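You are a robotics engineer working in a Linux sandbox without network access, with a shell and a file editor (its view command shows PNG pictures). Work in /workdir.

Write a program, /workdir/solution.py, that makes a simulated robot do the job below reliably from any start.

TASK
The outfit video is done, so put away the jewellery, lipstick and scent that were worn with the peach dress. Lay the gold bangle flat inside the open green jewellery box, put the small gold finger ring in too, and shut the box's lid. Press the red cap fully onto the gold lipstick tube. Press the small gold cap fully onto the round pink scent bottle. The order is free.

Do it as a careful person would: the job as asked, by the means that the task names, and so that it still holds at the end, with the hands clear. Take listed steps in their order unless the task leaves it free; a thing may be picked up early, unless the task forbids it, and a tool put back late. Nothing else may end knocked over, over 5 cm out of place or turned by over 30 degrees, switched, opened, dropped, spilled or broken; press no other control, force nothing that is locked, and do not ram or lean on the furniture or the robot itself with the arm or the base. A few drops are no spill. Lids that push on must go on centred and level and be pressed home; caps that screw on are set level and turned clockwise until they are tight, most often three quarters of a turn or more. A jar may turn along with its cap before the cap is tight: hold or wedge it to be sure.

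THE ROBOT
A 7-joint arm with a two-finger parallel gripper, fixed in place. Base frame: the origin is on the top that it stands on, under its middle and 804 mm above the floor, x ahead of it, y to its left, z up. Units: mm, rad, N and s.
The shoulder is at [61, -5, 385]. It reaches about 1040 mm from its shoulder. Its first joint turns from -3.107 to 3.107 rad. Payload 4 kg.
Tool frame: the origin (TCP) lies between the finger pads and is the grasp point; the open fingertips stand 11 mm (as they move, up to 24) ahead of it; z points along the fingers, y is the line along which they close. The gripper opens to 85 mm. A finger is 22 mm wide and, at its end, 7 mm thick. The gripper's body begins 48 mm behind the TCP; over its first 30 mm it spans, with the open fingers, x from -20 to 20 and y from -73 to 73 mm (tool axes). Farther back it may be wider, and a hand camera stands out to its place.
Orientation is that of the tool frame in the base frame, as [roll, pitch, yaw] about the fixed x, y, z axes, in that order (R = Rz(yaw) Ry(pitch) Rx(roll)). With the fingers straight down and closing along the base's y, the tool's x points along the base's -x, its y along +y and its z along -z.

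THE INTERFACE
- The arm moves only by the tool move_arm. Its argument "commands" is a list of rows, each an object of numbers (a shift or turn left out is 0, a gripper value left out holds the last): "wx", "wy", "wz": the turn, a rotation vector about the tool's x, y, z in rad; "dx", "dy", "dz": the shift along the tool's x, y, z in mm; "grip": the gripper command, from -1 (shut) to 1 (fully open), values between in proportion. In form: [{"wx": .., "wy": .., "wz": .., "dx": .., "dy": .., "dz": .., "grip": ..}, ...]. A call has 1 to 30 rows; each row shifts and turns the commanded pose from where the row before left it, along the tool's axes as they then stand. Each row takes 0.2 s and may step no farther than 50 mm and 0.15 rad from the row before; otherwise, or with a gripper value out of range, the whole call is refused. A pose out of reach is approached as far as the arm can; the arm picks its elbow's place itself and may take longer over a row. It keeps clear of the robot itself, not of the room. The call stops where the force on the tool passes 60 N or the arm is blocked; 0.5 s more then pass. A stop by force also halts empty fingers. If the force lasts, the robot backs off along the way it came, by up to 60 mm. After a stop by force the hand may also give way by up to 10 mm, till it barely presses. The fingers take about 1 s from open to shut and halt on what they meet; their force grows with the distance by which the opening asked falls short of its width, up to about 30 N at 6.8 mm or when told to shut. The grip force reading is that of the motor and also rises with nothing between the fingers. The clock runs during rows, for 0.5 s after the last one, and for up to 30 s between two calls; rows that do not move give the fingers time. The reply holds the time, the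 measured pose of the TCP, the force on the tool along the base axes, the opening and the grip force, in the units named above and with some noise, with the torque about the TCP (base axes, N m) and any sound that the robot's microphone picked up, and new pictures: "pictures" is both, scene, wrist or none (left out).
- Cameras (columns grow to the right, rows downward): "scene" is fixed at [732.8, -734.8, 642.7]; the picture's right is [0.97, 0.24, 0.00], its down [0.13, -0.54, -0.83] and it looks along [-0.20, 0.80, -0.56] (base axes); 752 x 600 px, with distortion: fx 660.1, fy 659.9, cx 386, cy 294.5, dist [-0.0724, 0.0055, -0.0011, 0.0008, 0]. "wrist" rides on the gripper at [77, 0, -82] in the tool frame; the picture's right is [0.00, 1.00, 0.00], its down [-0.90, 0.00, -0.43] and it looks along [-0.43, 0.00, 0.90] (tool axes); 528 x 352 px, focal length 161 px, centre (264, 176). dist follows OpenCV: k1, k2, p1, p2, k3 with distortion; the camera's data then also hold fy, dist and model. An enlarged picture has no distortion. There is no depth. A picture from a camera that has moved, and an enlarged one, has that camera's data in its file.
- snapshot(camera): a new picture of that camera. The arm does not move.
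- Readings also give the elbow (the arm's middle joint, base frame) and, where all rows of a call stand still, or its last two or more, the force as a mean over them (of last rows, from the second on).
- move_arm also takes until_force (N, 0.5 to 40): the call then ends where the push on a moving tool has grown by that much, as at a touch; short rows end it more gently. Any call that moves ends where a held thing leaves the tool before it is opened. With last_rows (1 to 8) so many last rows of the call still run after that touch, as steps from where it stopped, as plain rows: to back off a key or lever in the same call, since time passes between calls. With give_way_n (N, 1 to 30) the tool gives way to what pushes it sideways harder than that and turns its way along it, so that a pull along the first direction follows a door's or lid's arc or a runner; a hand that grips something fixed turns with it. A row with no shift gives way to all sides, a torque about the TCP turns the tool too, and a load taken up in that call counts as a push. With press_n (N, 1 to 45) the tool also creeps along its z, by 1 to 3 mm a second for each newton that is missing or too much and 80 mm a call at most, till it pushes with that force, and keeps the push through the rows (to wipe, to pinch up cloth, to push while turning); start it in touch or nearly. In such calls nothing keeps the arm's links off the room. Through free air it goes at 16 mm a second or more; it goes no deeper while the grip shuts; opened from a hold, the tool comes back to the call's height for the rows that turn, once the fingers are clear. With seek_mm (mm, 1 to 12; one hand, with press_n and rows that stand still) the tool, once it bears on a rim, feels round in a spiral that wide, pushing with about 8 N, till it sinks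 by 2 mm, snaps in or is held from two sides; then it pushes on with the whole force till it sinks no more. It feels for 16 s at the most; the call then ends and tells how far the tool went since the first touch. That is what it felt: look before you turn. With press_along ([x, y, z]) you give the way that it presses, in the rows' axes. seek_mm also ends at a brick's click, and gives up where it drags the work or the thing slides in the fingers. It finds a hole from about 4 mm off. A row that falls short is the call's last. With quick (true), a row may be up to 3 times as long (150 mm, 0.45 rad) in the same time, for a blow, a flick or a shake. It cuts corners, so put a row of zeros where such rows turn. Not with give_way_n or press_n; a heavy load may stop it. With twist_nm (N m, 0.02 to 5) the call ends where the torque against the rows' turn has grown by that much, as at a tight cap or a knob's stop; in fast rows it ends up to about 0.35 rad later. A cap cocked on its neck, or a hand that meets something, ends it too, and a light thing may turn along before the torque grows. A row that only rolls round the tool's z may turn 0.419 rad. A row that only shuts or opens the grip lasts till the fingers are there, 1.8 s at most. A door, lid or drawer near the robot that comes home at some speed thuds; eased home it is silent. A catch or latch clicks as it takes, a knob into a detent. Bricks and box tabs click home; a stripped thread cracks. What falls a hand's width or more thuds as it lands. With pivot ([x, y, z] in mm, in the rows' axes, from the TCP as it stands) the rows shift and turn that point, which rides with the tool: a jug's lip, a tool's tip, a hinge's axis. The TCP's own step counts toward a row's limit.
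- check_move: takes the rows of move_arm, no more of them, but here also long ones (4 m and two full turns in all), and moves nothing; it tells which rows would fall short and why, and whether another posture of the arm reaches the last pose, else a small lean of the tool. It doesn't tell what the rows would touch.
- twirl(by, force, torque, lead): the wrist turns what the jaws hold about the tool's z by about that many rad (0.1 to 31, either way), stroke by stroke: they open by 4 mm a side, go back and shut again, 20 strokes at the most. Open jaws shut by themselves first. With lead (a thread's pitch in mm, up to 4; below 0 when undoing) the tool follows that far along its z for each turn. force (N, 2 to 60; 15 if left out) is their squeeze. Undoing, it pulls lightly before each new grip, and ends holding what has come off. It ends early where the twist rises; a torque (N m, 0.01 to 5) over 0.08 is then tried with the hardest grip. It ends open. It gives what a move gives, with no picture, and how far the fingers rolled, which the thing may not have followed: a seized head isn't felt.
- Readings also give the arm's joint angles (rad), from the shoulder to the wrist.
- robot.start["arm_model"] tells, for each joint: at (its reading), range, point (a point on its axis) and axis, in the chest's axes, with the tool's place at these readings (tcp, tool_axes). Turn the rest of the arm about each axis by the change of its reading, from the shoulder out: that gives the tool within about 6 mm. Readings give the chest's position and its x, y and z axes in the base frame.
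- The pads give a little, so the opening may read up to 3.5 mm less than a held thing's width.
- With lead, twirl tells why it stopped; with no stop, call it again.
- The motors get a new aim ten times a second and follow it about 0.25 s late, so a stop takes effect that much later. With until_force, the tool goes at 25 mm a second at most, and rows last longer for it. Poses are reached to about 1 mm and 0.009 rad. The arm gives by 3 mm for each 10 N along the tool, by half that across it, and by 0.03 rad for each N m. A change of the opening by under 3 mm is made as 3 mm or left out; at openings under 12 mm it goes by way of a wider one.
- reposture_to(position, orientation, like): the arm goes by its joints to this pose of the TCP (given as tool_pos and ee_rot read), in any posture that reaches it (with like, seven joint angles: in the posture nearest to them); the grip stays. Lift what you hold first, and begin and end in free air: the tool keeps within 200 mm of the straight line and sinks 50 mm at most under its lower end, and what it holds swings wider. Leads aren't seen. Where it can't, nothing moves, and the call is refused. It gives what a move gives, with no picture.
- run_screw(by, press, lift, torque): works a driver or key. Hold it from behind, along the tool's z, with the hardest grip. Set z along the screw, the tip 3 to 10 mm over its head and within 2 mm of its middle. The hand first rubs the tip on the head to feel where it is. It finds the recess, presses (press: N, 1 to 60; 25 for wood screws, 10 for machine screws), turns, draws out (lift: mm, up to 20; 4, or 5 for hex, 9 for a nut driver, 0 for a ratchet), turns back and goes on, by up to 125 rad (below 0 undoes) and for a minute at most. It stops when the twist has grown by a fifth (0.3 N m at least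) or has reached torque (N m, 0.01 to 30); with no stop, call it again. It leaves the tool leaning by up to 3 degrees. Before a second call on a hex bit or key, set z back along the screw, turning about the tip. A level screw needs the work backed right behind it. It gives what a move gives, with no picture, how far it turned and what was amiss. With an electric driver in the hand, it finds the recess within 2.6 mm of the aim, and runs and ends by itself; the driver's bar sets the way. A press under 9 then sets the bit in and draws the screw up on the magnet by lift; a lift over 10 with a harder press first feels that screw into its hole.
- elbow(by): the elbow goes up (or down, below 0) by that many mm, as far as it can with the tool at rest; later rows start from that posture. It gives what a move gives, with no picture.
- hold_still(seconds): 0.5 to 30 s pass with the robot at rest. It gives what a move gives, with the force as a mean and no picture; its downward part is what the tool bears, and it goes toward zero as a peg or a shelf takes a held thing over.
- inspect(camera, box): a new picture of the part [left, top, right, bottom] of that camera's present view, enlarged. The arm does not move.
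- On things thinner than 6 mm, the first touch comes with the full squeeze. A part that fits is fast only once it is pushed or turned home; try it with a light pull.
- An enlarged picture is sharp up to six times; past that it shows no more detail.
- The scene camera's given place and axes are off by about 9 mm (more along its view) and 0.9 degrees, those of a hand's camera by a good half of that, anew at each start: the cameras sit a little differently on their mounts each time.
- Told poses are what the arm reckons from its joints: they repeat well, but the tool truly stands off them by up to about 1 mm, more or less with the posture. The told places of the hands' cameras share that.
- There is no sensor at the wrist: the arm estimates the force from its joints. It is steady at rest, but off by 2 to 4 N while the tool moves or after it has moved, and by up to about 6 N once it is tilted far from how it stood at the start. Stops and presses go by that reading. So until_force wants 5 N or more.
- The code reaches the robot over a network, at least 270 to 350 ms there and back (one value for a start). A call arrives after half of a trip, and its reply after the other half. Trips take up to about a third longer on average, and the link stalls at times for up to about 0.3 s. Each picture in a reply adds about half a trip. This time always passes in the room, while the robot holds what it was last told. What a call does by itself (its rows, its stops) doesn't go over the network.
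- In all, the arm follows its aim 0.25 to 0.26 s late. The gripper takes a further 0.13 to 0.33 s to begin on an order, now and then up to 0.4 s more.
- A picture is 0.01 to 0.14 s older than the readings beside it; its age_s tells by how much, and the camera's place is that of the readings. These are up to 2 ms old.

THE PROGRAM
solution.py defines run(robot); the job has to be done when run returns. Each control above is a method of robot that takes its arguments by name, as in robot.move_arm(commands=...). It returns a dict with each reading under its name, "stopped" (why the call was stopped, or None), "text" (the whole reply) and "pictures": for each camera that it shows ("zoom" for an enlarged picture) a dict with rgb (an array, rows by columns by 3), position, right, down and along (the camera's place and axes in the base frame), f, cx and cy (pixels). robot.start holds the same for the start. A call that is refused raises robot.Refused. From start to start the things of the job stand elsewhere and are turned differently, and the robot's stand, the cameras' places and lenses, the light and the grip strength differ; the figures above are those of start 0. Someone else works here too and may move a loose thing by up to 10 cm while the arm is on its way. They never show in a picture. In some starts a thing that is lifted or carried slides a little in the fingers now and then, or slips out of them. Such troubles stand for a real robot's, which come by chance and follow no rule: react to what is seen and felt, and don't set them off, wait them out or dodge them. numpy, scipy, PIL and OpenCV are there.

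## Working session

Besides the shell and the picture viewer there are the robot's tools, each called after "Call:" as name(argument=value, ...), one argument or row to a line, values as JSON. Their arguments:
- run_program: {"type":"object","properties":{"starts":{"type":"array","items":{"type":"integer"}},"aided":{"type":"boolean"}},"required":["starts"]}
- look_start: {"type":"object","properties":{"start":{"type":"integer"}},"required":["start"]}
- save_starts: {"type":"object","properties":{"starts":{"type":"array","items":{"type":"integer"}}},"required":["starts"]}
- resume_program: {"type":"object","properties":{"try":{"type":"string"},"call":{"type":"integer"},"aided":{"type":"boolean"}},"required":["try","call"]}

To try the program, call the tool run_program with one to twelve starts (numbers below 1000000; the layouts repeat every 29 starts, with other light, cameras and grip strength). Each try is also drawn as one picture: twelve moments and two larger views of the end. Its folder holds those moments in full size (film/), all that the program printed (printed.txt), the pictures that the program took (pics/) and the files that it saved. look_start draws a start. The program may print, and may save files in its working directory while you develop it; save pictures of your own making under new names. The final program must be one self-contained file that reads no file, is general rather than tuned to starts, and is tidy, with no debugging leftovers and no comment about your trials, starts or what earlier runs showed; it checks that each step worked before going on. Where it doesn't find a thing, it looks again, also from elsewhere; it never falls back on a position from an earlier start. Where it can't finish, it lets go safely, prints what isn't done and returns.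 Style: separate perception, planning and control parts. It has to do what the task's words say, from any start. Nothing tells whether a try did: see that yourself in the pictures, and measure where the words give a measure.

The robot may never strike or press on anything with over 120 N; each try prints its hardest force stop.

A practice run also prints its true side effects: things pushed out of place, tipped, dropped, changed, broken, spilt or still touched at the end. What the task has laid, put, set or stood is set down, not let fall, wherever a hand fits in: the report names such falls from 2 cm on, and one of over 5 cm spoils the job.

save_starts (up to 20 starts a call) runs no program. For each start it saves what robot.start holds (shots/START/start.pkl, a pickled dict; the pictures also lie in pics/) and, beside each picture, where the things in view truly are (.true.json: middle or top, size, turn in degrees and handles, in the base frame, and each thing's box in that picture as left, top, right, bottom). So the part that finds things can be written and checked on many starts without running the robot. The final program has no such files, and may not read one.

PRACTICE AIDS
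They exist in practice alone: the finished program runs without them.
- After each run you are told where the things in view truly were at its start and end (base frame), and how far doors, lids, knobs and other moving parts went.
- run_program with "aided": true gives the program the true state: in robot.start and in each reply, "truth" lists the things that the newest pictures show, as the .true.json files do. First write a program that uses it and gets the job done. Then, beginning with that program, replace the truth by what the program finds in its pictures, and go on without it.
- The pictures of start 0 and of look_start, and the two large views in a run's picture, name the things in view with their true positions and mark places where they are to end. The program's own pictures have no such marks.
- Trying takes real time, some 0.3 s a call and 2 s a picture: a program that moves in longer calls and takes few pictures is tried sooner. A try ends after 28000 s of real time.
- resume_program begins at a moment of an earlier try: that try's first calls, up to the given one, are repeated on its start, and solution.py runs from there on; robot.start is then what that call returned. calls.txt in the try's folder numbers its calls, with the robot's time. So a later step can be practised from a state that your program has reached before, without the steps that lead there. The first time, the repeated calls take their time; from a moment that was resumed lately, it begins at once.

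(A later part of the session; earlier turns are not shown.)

```bash
cd /workdir && ls && wc -l src/* && cat dev/build.sh
```

```text
dev
pics
runs
shots
solution.py
src
start0
   24 src/a_head.py
  229 src/b_shapes.py
  269 src/c_vision.py
  204 src/d_cameras.py
  484 src/e_planning.py
  120 src/f_control.py
  478 src/g_job.py
 1808 total
#!/bin/bash
cd /workdir; cat src/[a-z]_*.py > solution.py; [ "$1" = final ] || cat dev/debug.py >> solution.py; python -m pyflakes solution.py 2>/dev/null; python -c "import ast;ast.parse(open('solution.py').read())"; wc -l solution.py
```

```bash
cd /workdir && cat src/a_head.py src/b_shapes.py src/c_vision.py
```

```text
"""Put the bangle and the ring into the jewellery box, shut it, and cap the lipstick and the scent.

Parts: shapes and geometry, perception, planning, control, and the job that ties them together.
Units are mm, rad and N; places are in the base frame unless a name says otherwise.
"""
import copy
import itertools
from contextlib import suppress
from dataclasses import dataclass, replace
from functools import cached_property, lru_cache

import cv2
import numpy as np
from scipy.optimize import least_squares
from scipy.spatial import cKDTree
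from scipy.spatial.transform import Rotation

UP = np.array([0.0, 0.0, 1.0])


class Setback(Exception):
    """A step did not work out; the job looks again and retries."""


# ======================================================================================
# Geometry, and the shapes of the things and of the hand
# ======================================================================================

def turn(vector):
    return Rotation.from_rotvec(vector).as_matrix()


def angle_between(a, b):
    """The size of the turn from one orientation to another."""
    return Rotation.from_matrix(a.T @ b).magnitude()


def wrap(angle):
    return (angle + np.pi) % (2 * np.pi) - np.pi


def bearing(angle):
    return np.array([np.cos(angle), np.sin(angle), 0.0])


def flat_distance(a, b):
    return float(np.hypot(a[0] - b[0], a[1] - b[1]))


@dataclass(frozen=True)
class Pose:
    """A place and an orientation, whose columns are the axes."""
    p: np.ndarray
    R: np.ndarray

    def apply(self, points):
        return np.asarray(points) @ self.R.T + self.p

    def local(self, points):
        return (np.asarray(points) - self.p) @ self.R

    def shifted(self, by):
        return Pose(self.p + by, self.R)

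    def inverse(self):
        return Pose(-self.R.T @ self.p, self.R.T)

    def __matmul__(self, other):
        return Pose(self.apply(other.p), self.R @ other.R)


ORIGIN = Pose(np.zeros(3), np.eye(3))


def level(place, yaw=0.0):
    return Pose(np.asarray(place, float), turn(UP * yaw))


def tool_pose(reading):
    return Pose(np.array(reading["tool_pos"], float), Rotation.from_euler("xyz", reading["ee_rot"]).as_matrix())


def lathe(*profile):
    """Points of a round solid about z, from its (radius, height) pairs."""
    circle = np.array([bearing(a) for a in np.linspace(0, 2 * np.pi, 40, endpoint=False)])
    return np.vstack([circle * radius + UP * height for radius, height in profile])


def block(low, high, bevel=0.0):
    """Corner points of a block with bevelled edges."""
    corners = np.array(list(itertools.product(*zip(low, high))), float)
    inward = np.sign(corners.mean(0) - corners) * bevel
    return np.vstack([corners + inward * (1 - axis) for axis in np.eye(3)])


def hoop(radius, wire, pieces=16):
    """Convex pieces of a hoop that lies on z = 0."""
    around = np.linspace(0, 2 * np.pi, 12, endpoint=False)
    cuts = [np.outer(radius + wire * np.cos(around), bearing(a)) + np.outer(wire + wire * np.sin(around), UP)
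            for a in np.linspace(0, 2 * np.pi, pieces + 1)]
    return [np.vstack(pair) for pair in zip(cuts, cuts[1:])]


BOX_HALF = np.array([54.0, 79.2])
BOX_INNER_HALF = np.array([46.0, 70.0])
BOX_HEIGHT = 50.0
BOX_FLOOR = 6.0
HINGE = np.array([55.0, 0.0, 51.0])
LID_FRONT = -62.5
LID_TOP = 59.5
LID_OPEN = np.radians(100)
KNOB = np.array([-40.0, 0.0, LID_TOP])
KNOB_WIDTH = 14
PAD_HALF = 11.0

BANGLE, RING, BOX = "bangle", "ring", "jewellery box"
LIPSTICK, RED_CAP, BOTTLE, GOLD_CAP = "lipstick", "red cap", "scent bottle", "gold cap"
HOOPS = (BANGLE, RING)


@dataclass(frozen=True)
class Socket:
    """Where a cap goes: the thing that takes it, and heights on that thing."""
    base: str
    rim: float            # where the cap's mouth meets the part that guides it
    home: float           # where the mouth is once the cap is on


SOCKETS = {RED_CAP: Socket(LIPSTICK, 45.5, 28.5), GOLD_CAP: Socket(BOTTLE, 67.5, 56.0)}

# Each thing as convex, coloured parts; its origin is the middle of its foot.
SHAPES = {
    BOX: [("green", block([*-BOX_HALF, 0], [*BOX_HALF, BOX_HEIGHT], 1.5)),
          ("green", block([LID_FRONT, -BOX_HALF[1], HINGE[2]], [*BOX_HALF, LID_TOP], 1.5)),
          ("gold", lathe((4.5, 0), (6.9, 11), (6.3, 13), (4.4, 14)) + KNOB)],
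    BOTTLE: [("pink", lathe((21, 4), (23, 10), (22, 44), (19, 52))),
             ("gold", lathe((7.1, 55.1), (7.1, 66.4)))],
    LIPSTICK: [("gold", lathe((9.3, 0), (9.3, 27.9))),
               ("gold", lathe((7.5, 27.9), (7.5, 44.8))),
               ("red", lathe((5.8, 44.8), (5.8, 57.8), (0.5, 61.6)))],
    RED_CAP: [("red", lathe((9.6, 0), (9.6, 38.7), (9.1, 39.2)))],
    BANGLE: [("gold", piece) for piece in hoop(32.6, 2.8, 16)],
    GOLD_CAP: [("gold", lathe((10.5, 0), (10.5, 20.0), (10.0, 20.5)))],
    RING: [("gold", piece) for piece in hoop(10.5, 1.9, 12)],
}


@dataclass(frozen=True)
class Thing:
    """A thing of the job at a pose. `lid` is the opening angle of the box."""
    name: str
    pose: Pose
    lid: float = LID_OPEN

    @cached_property
    def height(self):
        return max(points[:, 2].max() for _, points in SHAPES[self.name])

    @cached_property
    def radius(self):
        return max(np.hypot(points[:, 0], points[:, 1]).max() for _, points in SHAPES[self.name])

    @property
    def axis(self):
        return self.pose.R[:, 2]

    @property
    def middle(self):
        return self.pose.apply(UP * self.height / 2)

    @property
    def lid_pose(self):
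        """Takes points of the shut lid to where they are now."""
        swing = turn([0, self.lid, 0])
        return self.pose @ Pose(HINGE - swing @ HINGE, swing)

    def parts(self):
        frames = [self.pose] * len(SHAPES[self.name])
        if self.name == BOX:
            frames[1:] = [self.lid_pose] * 2
        return [(colour, frame.apply(points)) for frame, (colour, points) in zip(frames, SHAPES[self.name])]

    def blocks(self):
        """Blocks that hold the thing, as (frame, low corner, high corner); the box's leave its inside free."""
        shapes = [points for _, points in SHAPES[self.name]]
        if self.name != BOX:
            frames = [level(np.zeros(3), np.arctan2(*points.mean(0)[1::-1])) for points in shapes]
            shapes = [frame.local(points) for frame, points in zip(frames, shapes)]
            return [(self.pose @ frame, points.min(0), points.max(0)) for frame, points in zip(frames, shapes)]
        (x, y), (inner_x, inner_y), z = BOX_HALF + 1, BOX_INNER_HALF, BOX_HEIGHT
        walls = [((-x, -y, 0), (-inner_x, y, z)), ((inner_x, -y, 0), (x, y, z)),
                 ((-x, -y, 0), (x, -inner_y, z)), ((-x, inner_y, 0), (x, y, z))]
        lid = [(self.lid_pose, points.min(0), points.max(0)) for points in shapes[1:]]
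        return [(self.pose, *np.array(pair)) for pair in walls] + lid

    def landmark(self):
        """Points of the part that places the thing best in a picture."""
        return next(points for colour, points in self.parts() if colour != "pink")

    def screens(self):
        """Convex point sets with which the thing may hide others."""
        if self.name == BOX:
            return [frame.apply(block(low, high)) for frame, low, high in self.blocks()]
        return [points for _, points in self.parts()]

    def points(self):
        return np.vstack([points for _, points in self.parts()])

    def nudged(self, by):
        """The thing shifted by[:3], turned about its middle by[3:6], and its lid swung by[6]."""
        swing = turn(by[3:6])
        pose = Pose(self.middle + by[:3] + swing @ (self.pose.p - self.middle), swing @ self.pose.R)
        return Thing(self.name, pose, self.lid + by[6])

    def shifted(self, by):
        return replace(self, pose=self.pose.shifted(by))



def fingertip(opening):
    """How far the fingertips stand ahead of the TCP."""
    return float(np.interp(opening, [0, 15, 25, 40, 60, 85], [23.9, 24.0, 23.8, 22.4, 18.8, 11.0]))


def surface(low, high, step):
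    """Points on the faces of a block."""
    axes = [np.linspace(a, b, int(np.ceil((b - a) / step)) + 1) for a, b in zip(low, high)]
    grid = np.array(list(itertools.product(*axes)))
    return grid[np.any(np.isclose(grid, low) | np.isclose(grid, high), axis=1)]


@lru_cache(maxsize=None)
def hand_points(opening):
    """Points on the hand, in the tool frame."""
    tip, pad, knuckle = fingertip(opening), opening / 2, 63 + opening / 9
    finger = np.array([(11, pad, tip - 38), (11, pad, tip), (11, pad + 7.5, tip), (11, pad + 7.5, tip - 6),
                       (11, pad + 14, tip - 9), (11, pad + 20, tip - 33), (14, pad + 32, tip - 45),
                       (20, knuckle, -56), (20, knuckle, -92)])
    edge = np.vstack([np.linspace(a, b, int(np.linalg.norm(b - a) / 6) + 2) for a, b in zip(finger, finger[1:])])
    fingers = [edge * [x, y, 1] for x in (-1, 0, 1) for y in (-1, 1)]
    body = lathe((22, -45), (30, -62), (39, -75), (39, -100), (42, -120), (49, -140), (49, -165), (49, -200))[::2]
    fittings = [surface((64, -18, -120), (108, 18, -74), 13), surface((30, -50, -167), (82, 50, -132), 20),
                surface((-60, -20, -123), (-38, 20, -85), 14)]
    return np.vstack([*fingers, body, *fittings])


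def hand_screens(opening):
    """The two halves of the hand that stand in its camera's view, as convex point sets in the tool frame."""
    points = hand_points(opening)
    points = points[points[:, 2] > -70] * [1.1, 1, 1] + UP
    return [points[points[:, 1] * side >= 0] for side in (-1, 1)]


# ======================================================================================
# Perception
# ======================================================================================

# How far a colour's tint has to drop across an outline for that to count as an edge.
EDGE_CONTRAST = {"gold": 0.13, "red": 0.2, "pink": 0.2, "green": 0.12}


class View:
    """A picture without distortion, and the camera that took it."""

    def __init__(self, rgb, pose, f, centre):
        self.rgb, self.pose, self.f, self.centre = rgb, pose, f, np.asarray(centre, float)

    @classmethod
    def of(cls, picture):
        rgb, f, cx, cy = picture["rgb"], picture["f"], picture["cx"], picture["cy"]
        if "dist" in picture:
            lens = np.array([[f, 0, cx], [0, picture.get("fy", f), cy], [0, 0, 1]])
            ideal = np.array([[f, 0, cx], [0, f, cy], [0, 0, 1]])
            rgb = cv2.undistort(rgb, lens, np.asarray(picture["dist"], float), None, ideal)
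        axes = Rotation.from_matrix(np.column_stack([picture["right"], picture["down"], picture["along"]]))
        return cls(rgb, Pose(np.asarray(picture["position"], float), axes.as_matrix()), f, (cx - 0.5, cy - 0.5))

    @classmethod
    def joined(cls, tiles):
        """One view from equally enlarged parts of a camera's picture."""
        centre = np.max([tile.centre for tile in tiles], axis=0)
        corners = [np.round(centre - tile.centre).astype(int) for tile in tiles]
        width, height = np.max(corners, axis=0) + tiles[0].size
        rgb = np.zeros((height, width, 3), np.uint8)
        for tile, (left, top) in zip(tiles, corners):
            rgb[top:top + tile.size[1], left:left + tile.size[0]] = tile.rgb
        return cls(rgb, tiles[0].pose, tiles[0].f, centre)

    @property
    def size(self):
        return np.array(self.rgb.shape[1::-1])

    def placed(self, pose):
        """The same picture with the camera's pose given in another frame."""
        view = copy.copy(self)
        view.pose = pose
        return view

    def project(self, points):
        local = self.pose.local(points)
        return self.centre + self.f * local[..., :2] / np.maximum(local[..., 2:], 1e-3)

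    def depth(self, point):
        return self.pose.local(point)[2]

    def contains(self, pixels, margin=0):
        return np.all((pixels >= margin) & (pixels <= self.size - 1 - margin), axis=-1)

    def at_height(self, pixel, z):
        """Where the ray of a pixel comes down to a height; None if it does not."""
        ray = self.pose.R @ np.append((np.asarray(pixel) - self.centre) / self.f, 1)
        if ray[2] > -0.1 or z > self.pose.p[2]:
            return None
        return self.pose.p + ray * (z - self.pose.p[2]) / ray[2]

    @cached_property
    def tints(self):
        """For each colour a map that grows with likeness to it, whatever the brightness."""
        light = np.log(cv2.GaussianBlur(self.rgb.astype(np.float32), (0, 0), 0.7) + 12)
        warm, yellow = light[..., 0] - light[..., 1], light[..., 1] - light[..., 2]
        return {"gold": yellow, "red": warm, "pink": warm - yellow, "green": -warm}

    @cached_property
    def colours(self):
        """For each colour a map from 0 to 1 of how surely a pixel has it."""
        def ramp(values, low, high):
            return np.clip((values - low) / (high - low), 0, 1)

        def around(values):
            small = cv2.resize(values, None, fx=1 / 8, fy=1 / 8, interpolation=cv2.INTER_AREA)
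            small = cv2.medianBlur(np.clip(small * 100 + 100, 0, 255).astype(np.uint8), 25)
            return (cv2.resize(small, tuple(self.size)).astype(np.float32) - 100) / 100

        warm, yellow, pink = self.tints["red"], self.tints["gold"], self.tints["pink"]
        return {"gold": ramp(yellow - around(yellow), 0.08, 0.26) * ramp(yellow, 0.25, 0.45) * ramp(-pink, -0.05, 0.15),
                "red": ramp(warm, 0.55, 0.8) * ramp(pink, 0.3, 0.6),
                "pink": ramp(pink, 0.25, 0.45) * ramp(-yellow, -0.2, -0.05) * ramp(warm, 0.2, 0.35),
                "green": ramp(-warm, -0.04, 0.08)}


def paint(view, thing, corner, size):
    """Masks, by colour, of the visible parts of a thing in a window of the view."""
    parts = sorted(thing.parts(), key=lambda part: -np.linalg.norm(part[1].mean(0) - view.pose.p))
    masks = {colour: np.zeros(size[::-1], np.uint8) for colour, _ in parts}
    for colour, points in parts:
        hull = cv2.convexHull(np.round((view.project(points) - corner) * 16).astype(np.int32))
        for name, mask in masks.items():
            cv2.fillConvexPoly(mask, hull, 255 * (name == colour), cv2.LINE_8, 4)
    return {colour: mask > 0 for colour, mask in masks.items()}


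def stencil(view, thing):
    """Weights, by colour, that sum a colour inside a thing's outline less that around it; and their corner."""
    pixels = view.project(thing.points())
    extent = np.ptp(pixels, axis=0)
    if extent.max() < 6 or extent.max() > view.size.max():
        return None, None
    rim = int(np.clip(0.12 * extent.min(), 2, 12))
    corner = np.floor(pixels.min(0)).astype(int) - rim - 1
    masks = paint(view, thing, corner, tuple(np.ceil(extent).astype(int) + 2 * rim + 3))
    whole = np.any(list(masks.values()), axis=0)
    near = cv2.distanceTransform((~whole).astype(np.uint8), cv2.DIST_L2, 3)
    band = (near > 1) & (near <= rim + 1)
    shares = {colour: np.sqrt(mask.sum()) for colour, mask in masks.items() if mask.any()}
    weights = {colour: (masks[colour] / masks[colour].sum() - band / band.sum()) * share / sum(shares.values())
               for colour, share in shares.items()}
    return {colour: weight.astype(np.float32) for colour, weight in weights.items()}, corner


def window(image, corner, size):
    """A part of an image, with zeros where it lies outside."""
    shift = np.float32([[1, 0, -corner[0]], [0, 1, -corner[1]]])
    return cv2.warpAffine(image, shift, (int(size[0]), int(size[1])), flags=cv2.INTER_NEAREST)


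def match(view, colours, thing, reach):
    """Slide a thing level by up to `reach` pixels to where it fits the colours best: (score, thing)."""
    weights, corner = stencil(view, thing)
    if weights is None:
        return 0.0, thing
    size = np.array(next(iter(weights.values())).shape[::-1]) + 2 * reach
    scores = sum(cv2.matchTemplate(window(colours[colour], corner - reach, size), weight, cv2.TM_CCORR)
                 for colour, weight in weights.items())
    _, score, _, best = cv2.minMaxLoc(scores)
    middle = view.at_height(view.project(thing.middle) + best - reach, thing.middle[2])
    return (0.0, thing) if middle is None else (score, thing.shifted(middle - thing.middle))


def detect(view, colours, guesses, allowed, keep=3):
    """The best places, as (score, thing), for a thing that stands in one of the guessed attitudes."""
    cell = 32
    main = colours[SHAPES[guesses[0].name][0][0]]
    mass = cv2.boxFilter(main, -1, (2 * cell, 2 * cell), normalize=False)
    found = []
    for pixel in itertools.product(*(range(cell, side + cell, 2 * cell) for side in view.size)):
        pixel = np.minimum(pixel, view.size - 1)
        if mass[pixel[1], pixel[0]] < 10:
            continue
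        for guess in guesses:
            middle = view.at_height(pixel, guess.middle[2])
            if middle is not None and allowed(middle, 2 * cell * view.depth(middle) / view.f):
                score, thing = match(view, colours, guess.shifted(middle - guess.middle), cell + 4)
                if score > 0.15:
                    found.append((score, thing))
    found = [match(view, colours, thing, 8) for _, thing in sorted(found, key=lambda hit: -hit[0])[:8 * keep]]
    best = []
    for score, thing in sorted(found, key=lambda hit: -hit[0]):
        if allowed(thing.middle, 0) and all(flat_distance(thing.middle, other.middle) > thing.radius for _, other in best):
            best.append((score, thing))
    return best[:keep]


@dataclass
class Outline:
    """Points on the predicted outline of a thing, and the edges that the picture shows near them."""
    ends: np.ndarray      # pairs of indices into the thing's points
    along: np.ndarray     # how far each outline point lies from the first to the second
    normals: np.ndarray
    edges: np.ndarray
    seen: np.ndarray      # whether an edge was found
    trust: np.ndarray

    def misfit(self, pixels):
        points = pixels[self.ends[:, 0]] * (1 - self.along[:, None]) + pixels[self.ends[:, 1]] * self.along[:, None]
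        return np.sum((points - self.edges) * self.normals, axis=1)


def find_edges(tint, points, normals, reach, contrast):
    """Along each normal, where the tint drops most clearly near the point: (offsets, found)."""
    offsets = np.arange(-reach - 3, reach + 3.01, 0.5)
    grid = (points[:, None] + offsets[None, :, None] * normals[:, None]).astype(np.float32)
    profile = cv2.remap(tint, grid[..., 0], grid[..., 1], cv2.INTER_LINEAR, borderMode=cv2.BORDER_REPLICATE)
    drop = profile[:, :-10] - profile[:, 10:]
    slope = profile[:, 3:-7] - profile[:, 7:-3]
    offsets = offsets[5:-5]
    merit = np.minimum(slope, 2 * contrast) + 0.3 * slope
    merit *= (1 - 0.5 * (offsets / (reach + 1)) ** 2) * (drop > contrast)
    peaks = (slope[:, 1:-1] >= slope[:, :-2]) & (slope[:, 1:-1] > slope[:, 2:])
    merit = merit[:, 1:-1] * peaks
    rows, best = np.arange(len(points)), merit.argmax(1) + 1
    before, at, after = (slope[rows, best + k] for k in (-1, 0, 1))
    shift = (before - after) / np.minimum(before - 2 * at + after, -1e-6) / 2
    return offsets[best] + 0.5 * np.clip(shift, -1, 1), merit.max(1) > 0.4 * contrast


def trace(view, thing, reach, screens):
    """The Outline of a thing, left out where its own parts or the `screens` (convex point sets) hide it."""
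    parts = thing.parts()
    starts = np.cumsum([0] + [len(points) for _, points in parts])
    parts += [(None, points) for points in screens if view.pose.local(points)[:, 2].min() > 5]
    pixels = [view.project(points) for _, points in parts]
    ranges = [np.linalg.norm(points.mean(0) - view.pose.p) for _, points in parts]
    hulls = [cv2.convexHull(p.astype(np.float32), returnPoints=False)[:, 0] for p in pixels]
    sides = []
    for p, hull in zip(pixels, hulls):
        step = p[np.roll(hull, -1)] - p[hull]
        length = np.maximum(np.linalg.norm(step, axis=1), 1e-9)
        sides.append((p[hull], step, length, step[:, ::-1] * [1, -1] / length[:, None]))
    pieces = []
    for k, (colour, _) in enumerate(parts[:len(starts) - 1]):
        first, step, length, normal = sides[k]
        total = np.append(0, np.cumsum(length))
        marks = np.arange(1.0, total[-1], max(2.5, total[-1] / 300))
        side = np.searchsorted(total, marks) - 1
        along = (marks - total[side]) / length[side]
        points = first[side] + step[side] * along[:, None]
        shown = view.contains(points, 3)
        for j, (other, _) in enumerate(parts):
            if j != k and (other == colour or ranges[j] < ranges[k]):
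                beyond = points + 1.5 * normal[side]
                shown &= np.max(beyond @ sides[j][3].T - np.sum(sides[j][0] * sides[j][3], axis=1), axis=1) > 0.3
        if shown.any():
            side, along, points = side[shown], along[shown], points[shown]
            offsets, seen = find_edges(view.tints[colour], points, normal[side], reach, EDGE_CONTRAST[colour])
            ends = np.column_stack([hulls[k][side], np.roll(hulls[k], -1)[side]]) + starts[k]
            # Glass has no crisp outline: its colour tells the bottle, but only the neck places it.
            trust = np.full(len(seen), 0.002 if colour == "pink" else 0.2)
            pieces.append((ends, along, normal[side], points + offsets[:, None] * normal[side], seen, trust))
    return Outline(*map(np.concatenate, zip(*pieces))) if pieces else None


@dataclass
class Fit:
    thing: Thing
    support: float        # the share of the outline that lies on an edge, in the view where that is least


def fit(views, thing, freedom, slack, screens=()):
    """Move a thing until its outline lies on the edges of the views.

    `freedom` is how far it may be off in each value of Thing.nudged (0 holds that value), and `slack` how
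    far its outline may be off at first.
    """
    spread = np.pad(np.array(freedom, float), (0, 7 - len(freedom)))
    units = np.diag(spread)[spread > 0]
    scales = [view.f / max(view.depth(thing.middle), 20) for view in views]

    def misfits(values):
        points = thing.nudged(values @ units).points()
        return [outline.misfit(view.project(points)) for view, outline in zip(views, outlines)]

    values = np.zeros(len(units))
    for reach in [*np.geomspace(slack, 0.4, 6), 0.4]:
        reaches = [max(2.5, reach * scale) for scale in scales]
        outlines = [trace(view, thing.nudged(values @ units), pixels, screens) for view, pixels in zip(views, reaches)]
        if not all(outline and outline.seen.any() for outline in outlines):
            return Fit(thing, 0.0)
        seen = np.concatenate([outline.seen for outline in outlines])
        widths = np.repeat(reaches, [len(outline.seen) for outline in outlines]) / 3
        trust = np.concatenate([outline.trust for outline in outlines])[seen]
        for _ in range(3):
            errors, *probes = [(np.concatenate(misfits(values + step)) / widths)[seen]
                               for step in [0, *1e-3 * np.eye(len(values))]]
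            slopes = (np.column_stack(probes) - errors[:, None]) / 1e-3
            weights = trust / (1 + errors ** 2)
            normal = slopes.T @ (slopes * weights[:, None]) + np.eye(len(values))
            values = values - np.linalg.solve(normal, slopes.T @ (weights * errors) + values)
    support = min(np.average(outline.seen & (np.abs(errors) < max(1.5, 0.7 * scale)), weights=outline.trust)
                  for outline, errors, scale in zip(outlines, misfits(values), scales))
    return Fit(thing.nudged(values @ units), float(support))
```

```bash
cd /workdir && cat src/d_cameras.py src/f_control.py
```

```text
def guesses_for(name, z, lids=(LID_OPEN,)):
    """The attitudes in which a thing may stand on a surface at height z."""
    if name == BOX:
        return [Thing(name, level(UP * z, yaw), lid) for yaw in np.radians(np.arange(0, 360, 15)) for lid in lids]
    return [Thing(name, level(UP * z))]


def fallen_guesses(name, z, box):
    """The attitudes in which a thing may have come to rest after a fall; `box` is the box, if near."""
    def resting(R, height):
        thing = Thing(name, Pose(np.zeros(3), R))
        return thing.shifted(UP * (height - thing.points()[:, 2].min()))

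    if name in SOCKETS:
        attitudes = [np.eye(3)] + [turn(bearing(yaw) * np.pi / 2) for yaw in np.radians(np.arange(0, 180, 15))]
        return [resting(R, z + height) for R in attitudes for height in ((0, LID_TOP) if box else (0,))]
    guesses = [resting(np.eye(3), z + height) for height in ((0, BOX_FLOOR, BOX_HEIGHT) if box else (0,))]
    if box:
        guesses += [resting(turn(box.pose.R @ bearing(side) * lean), z + BOX_FLOOR / 2)
                    for side in np.radians((0, 90, 180, 270)) for lean in (0.65, 1.0)]
    return guesses


def within_reach(point, margin=0.0):
    """Whether a place lies on the part of the table that the arm works on."""
    distance = flat_distance(point, SHOULDER)
    slack = margin / max(distance, 1.0)
    return 140 - margin < distance < 1090 + margin and -0.9 - slack < azimuth(point) < 2.15 + slack


def unexplained(view, others):
    """The view's colour maps without what the other things account for."""
    colours = {colour: likeness.copy() for colour, likeness in view.colours.items()}
    for other in others:
        if view.pose.local(other.points())[:, 2].min() > 20:
            spread = 2 * int(np.ceil(4 * view.f / view.depth(other.middle))) + 1
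            for colour, mask in paint(view, other, np.zeros(2), tuple(view.size)).items():
                colours[colour][cv2.dilate(mask.astype(np.uint8), np.ones((spread, spread))) > 0] = 0
    return colours


def candidates(view, guesses, others, allowed=within_reach):
    """Where a thing may be in a view, the likeliest place first."""
    return [thing for score, thing in detect(view, unexplained(view, others), guesses, allowed) if score > 0.3]


def survey(view, z):
    """For each thing its candidates in one view; each thing's best accounts for its colours."""
    found = {}
    for name in SHAPES:
        found[name] = candidates(view, guesses_for(name, z), [things[0] for things in found.values() if things])
    return found


def screens_of(things):
    """Point sets of the box's walls and lid, which may hide other things."""
    return [screen for thing in things if thing.name == BOX for screen in thing.screens()]


def shown_share(view, screens, points):
    """The share of the points that a view would show past the screens."""
    hulls = [cv2.convexHull(view.project(screen).astype(np.float32)) for screen in screens]
    return np.mean([view.contains(pixel) and all(cv2.pointPolygonTest(hull, pixel.tolist(), False) < 0 for hull in hulls)
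                    for pixel in view.project(points)])


def rate(views, thing, others, slack, height_slack, tilt_slack=0.0):
    """The thing fitted to the views near where it is thought to be, and a merit that is over 0 if it is there."""
    view = views[-1]
    reach = int(slack * view.f / view.depth(thing.middle)) + 1
    score, matched = match(view, unexplained(view, others), thing, reach)
    if thing.name == BOX:
        result = fit(views, matched, (8, 8, height_slack, 0, 0, 0.1, 0.1), 10)
        return min(result.support - 0.4, score - 0.25), result.thing
    freedom = (4, 4, height_slack, tilt_slack, tilt_slack, 0.2 * (abs(thing.axis[2]) < 0.95))
    result = fit(views, matched if score > 0.25 else thing, freedom, 3, screens_of(others))
    return min(3 * (result.support - 0.5), result.support + score - 0.85), result.thing


def confirm(views, thing, others, slack, height_slack):
    """The thing fitted to the views; None if they do not show it near where it is thought to be."""
    merit, fitted = rate(views, thing, others, slack, height_slack)
    return fitted if merit > 0 else None


def is_unmoved(view, thing, screens, tolerance):
    """Whether what the view shows of a thing past the screens lies where it should."""
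    result = fit([view], thing, (2, 2, 0.5, 0, 0, 0.02 * (thing.name == BOX)), 1.5 * tolerance, screens)
    return result.support > 0.45 and flat_distance(result.thing.middle, thing.middle) < tolerance


def hollowness(view, cap, height):
    """How much darker the end of a cap at that height is in its middle than at its rim, and how squarely it is seen."""
    def brightness(*radii):
        pixels = view.project(cap.pose.apply(lathe(*((radius, height) for radius in radii))))[None].astype(np.float32)
        return np.median(cv2.remap(view.rgb.max(axis=2), pixels[..., 0], pixels[..., 1], cv2.INTER_LINEAR))

    toward = view.pose.p - cap.middle
    facing = cap.axis @ toward / np.linalg.norm(toward) * (1 if height else -1)
    return 1 - brightness(3, 5, 6.5) / (max(brightness(cap.radius - 0.7), brightness(cap.radius - 1.2)) + 1.0), facing


def interpret(views, place, guesses, others):
    """How a fallen thing lies near a place, of all the guesses; None if none fits the views."""
    def rated(guess):
        middle = views[-1].at_height(views[-1].project(place), guess.middle[2])
        return rate(views, guess.shifted(middle - guess.middle), others, 12, *((3, 0.2) if guess.name in HOOPS else (0.5,)))

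    merit, thing = max(map(rated, guesses), key=lambda pair: pair[0])
    if merit <= 0:
        return None
    if thing.name in HOOPS and thing.axis[2] > np.cos(0.14):
        thing = Thing(thing.name, level(thing.middle - UP * thing.height / 2))
    if thing.name in SOCKETS:
        (hollow, _), height = max(((hollowness(view, thing, height), height) for view in views for height in (0, thing.height)),
                                  key=lambda pair: pair[0][1])
        if (hollow > 0.25) == (height > 0):
            thing = thing.nudged(np.concatenate([np.zeros(3), np.pi * thing.pose.R[:, 0], [0]]))
    return thing


def outline_shift(view, thing, other):
    """How far apart the outlines of a thing at two poses are, across the line of sight."""
    ways = np.array([bearing(angle)[:2] for angle in np.linspace(0, 2 * np.pi, 12, endpoint=False)])
    first, second = ((view.project(each.points()) @ ways.T).max(0) for each in (thing, other))
    return np.abs(first - second).max() * view.depth(thing.middle) / view.f


def clutter_in(view, z, known, hand):
    """Places on the table at which the view shows edges that neither the known things nor the hand explain."""
    scale = view.f / max(view.pose.p[2] - z, 50)
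    light = np.log(cv2.GaussianBlur(view.rgb.astype(np.float32), (0, 0), max(1.0, 1.2 * scale)) + 12)
    slope = np.hypot(*np.gradient(light, axis=(0, 1))).max(axis=2) * scale
    explained = np.zeros(slope.shape, np.uint8)
    for thing in known:
        if view.pose.local(thing.points())[:, 2].min() > 20:
            for mask in paint(view, thing, np.zeros(2), tuple(view.size)).values():
                explained[mask] = 1
    for point in hand[view.pose.local(hand)[:, 2] > 20]:
        cv2.circle(explained, tuple(np.round(view.project(point)).astype(int).tolist()), int(view.f * 5 / view.depth(point)), 1, -1)
    spread = 2 * int(7 * scale) + 1
    rows, columns = np.nonzero((slope > 0.035) & (cv2.dilate(explained, np.ones((spread, spread))) == 0))
    every = max(1, len(rows) // 1500)
    places = [view.at_height(pixel, z) for pixel in zip(columns[::every], rows[::every])]
    return np.array([place[:2] for place in places if place is not None]).reshape(-1, 2)


def solve_mount(sightings, point):
    """From (view, pixel) pairs of one point: how the camera sits off its told pose, the point, the misses."""
    spread = np.array([30, 30, 10, 5, 5, 8, 0.01, 0.01, 0.01])

    def unpack(values):
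        shift, place, twist = np.split(values * spread, 3)
        return Pose(place, turn(twist)), point + shift

    def misses(values):
        mount, moved = unpack(values)
        return np.array([(view.placed(view.pose @ mount).project(moved) - pixel) * view.depth(point) / view.f
                         for view, pixel in sightings])

    values = np.zeros(9)
    for tolerance in (2.0, 0.3):
        values = least_squares(lambda v: np.append(misses(v) / tolerance, v), values, loss="cauchy").x
    return *unpack(values), np.linalg.norm(misses(values), axis=1)


class Cameras:
    """Takes pictures and hands them on as Views, with the hand camera's measured mount allowed for."""

    def __init__(self, robot):
        self.robot = robot
        self.whole = {name: View.of(picture) for name, picture in robot.start["pictures"].items()}
        self.told_seat = tool_pose(robot.start).inverse() @ self.whole["wrist"].pose
        self.mount = ORIGIN

    @property
    def seat(self):
        """The hand camera's pose in the tool frame."""
        return self.told_seat @ self.mount

    def prospect(self, tool):
        """The hand camera's whole field of view with the tool at a pose, for planning."""
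        return self.whole["wrist"].placed(tool @ self.seat)

    def enlarged(self, camera, corner, size):
        box = [int(value) for value in (*corner, *(corner + size))]
        view = View.of(self.robot.inspect(camera=camera, box=box)["pictures"]["zoom"])
        return view.placed(view.pose @ self.mount) if camera == "wrist" else view

    def overview(self, camera):
        """All that a camera sees, in finer detail than its plain picture."""
        whole = self.whole[camera].size
        part = np.round(whole * 0.55).astype(int)
        corners = itertools.product(*((0, rest) for rest in whole - part))
        return View.joined([self.enlarged(camera, np.array(corner), part) for corner in corners])

    def close_up(self, tool, point, radius):
        """The hand camera's view of a ball about a point, with the tool standing at `tool`."""
        whole = self.prospect(tool)
        share = np.clip(2.3 * whole.f * radius / max(whole.depth(point), 20) / whole.size[1], 1 / 6, 1)
        size = np.round(whole.size * share).astype(int)
        return self.enlarged("wrist", np.clip(np.round(whole.project(point) - size / 2), 0, whole.size - size), size)


# ======================================================================================
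# Control
# ======================================================================================

TOUCH = 7.0               # the least push that the arm's force reading tells from its own errors
SEATING_PRESS = 12.0      # on a cap that has snapped
PRESS_LIMIT = 38.0


class Arm:
    """Moves the tool. Every move is reckoned from the pose last measured."""

    def __init__(self, robot):
        self.robot = robot
        self.reading = robot.start

    @property
    def pose(self):
        return tool_pose(self.reading)

    @property
    def twist(self):
        """The hand's twist, counted past a half turn the way that the wrist is wound."""
        joints = self.reading["joint angles"]
        wound = joints[4] + joints[6]
        twist = twist_of(self.pose)
        return twist - 2 * np.pi * np.sign(twist) if abs(twist) > 2 and twist * wound < 0 else twist

    @property
    def opening(self):
        return self.reading["grip_width"]

    @property
    def push(self):
        """The force with which things push the tool up."""
        return self.reading["ft_force"][2]

    @property
    def sound(self):
        return str(self.reading.get("heard") or "")

    def follow(self, poses, step=45.0, **options):
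        """Go through the poses in turn; tells why the arm stopped early, or None."""
        rows, last = [], self.pose
        for pose in poses:
            for point in between(last, pose, step):
                shift, swing = last.local(point.p), Rotation.from_matrix(last.R.T @ point.R).as_rotvec()
                rows.append(dict(zip(("dx", "dy", "dz", "wx", "wy", "wz"), map(float, (*shift, *swing)))))
                last = point
        for first in range(0, len(rows), 30):
            self.reading = self.robot.move_arm(commands=rows[first:first + 30], **options)
            if self.reading["stopped"]:
                return self.reading["stopped"]
        return None

    def go(self, poses, step=45.0):
        """Go through poses in free air."""
        stopped = self.follow(poses, step)
        if not stopped and 3 < np.linalg.norm(self.pose.p - poses[-1].p) < 40:
            stopped = self.follow(poses[-1:], step)
        if stopped:
            raise Setback(f"the arm {stopped}")
        if np.linalg.norm(self.pose.p - poses[-1].p) > 12:
            raise Setback("the arm fell short")

    def rise(self, by):
        if by > 0.5:
            self.follow([self.pose.shifted(UP * by)], 20)

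    def settle(self, goal, tolerance, tries=5):
        """Correct the tool's place until it is level with the goal to within the tolerance."""
        for _ in range(tries):
            if flat_distance(self.pose.p, goal.p) < tolerance and abs(self.pose.p[2] - goal.p[2]) < 1.2 \
                    and angle_between(self.pose.R, goal.R) < 0.012:
                break
            self.go([goal])

    def feel(self, goal, step=5.0):
        """Go toward a pose until something is touched; tells whether it was."""
        return self.follow([goal], step, until_force=TOUCH) is not None

    def unwind(self):
        """Go high up and into the posture that the planning takes for granted: elbow up, wrist not flipped."""
        joints = self.reading["joint angles"]
        if abs(joints[2]) < 0.5 and abs(joints[4]) < 0.7 and joints[5] > 0:
            return
        self.follow([self.pose.shifted(UP * max(0, 340 - self.pose.p[2]))])
        angle = float(np.clip(azimuth(self.pose.p), -0.4, 1.3))
        with suppress(self.robot.Refused):
            self.reading = self.robot.reposture_to(position=table_place(480, angle, 360).tolist(), orientation=[np.pi, 0.0, angle],
                                                   like=[angle, 0.45, 0.0, 1.45, 0.0, 1.25, 0.0])

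    def grip(self, opening):
        self.reading = self.robot.move_arm(commands=[{"grip": float(np.clip(opening / 42.5 - 1, -1, 1))}])

    def step_down(self, line, depth):
        """Move the aim down by `depth`, and sideways back onto the upright line through a pose."""
        pose = self.pose
        shift = np.append(np.clip(line.p[:2] - pose.p[:2], -1.5, 1.5), -depth)
        return self.follow([Pose(pose.p + shift, line.R)])

    def press(self, line, rim, home):
        """Push down along an upright line; `rim` and `home` are the tool's heights with the cap at those places.

        Tells how it ended: "home" at a snap, "rim" where the cap caught on the rim, or "stuck".
        """
        idle, outcome = self.push, "stuck"
        for _ in range(50):
            z, force = self.pose.p[2], self.push - idle
            if "snap" in self.sound:
                outcome = "home"
            if force > TOUCH and z > rim - 3:
                return "rim"
            if force > (SEATING_PRESS if outcome == "home" else PRESS_LIMIT) or z < home - 5:
                break
            if self.step_down(line, 1.6 if z > rim - 3 or z < home + 4 else 3.0):
                break
        self.rise(0.3 * max(0, self.push - idle - 3))
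        return outcome
```

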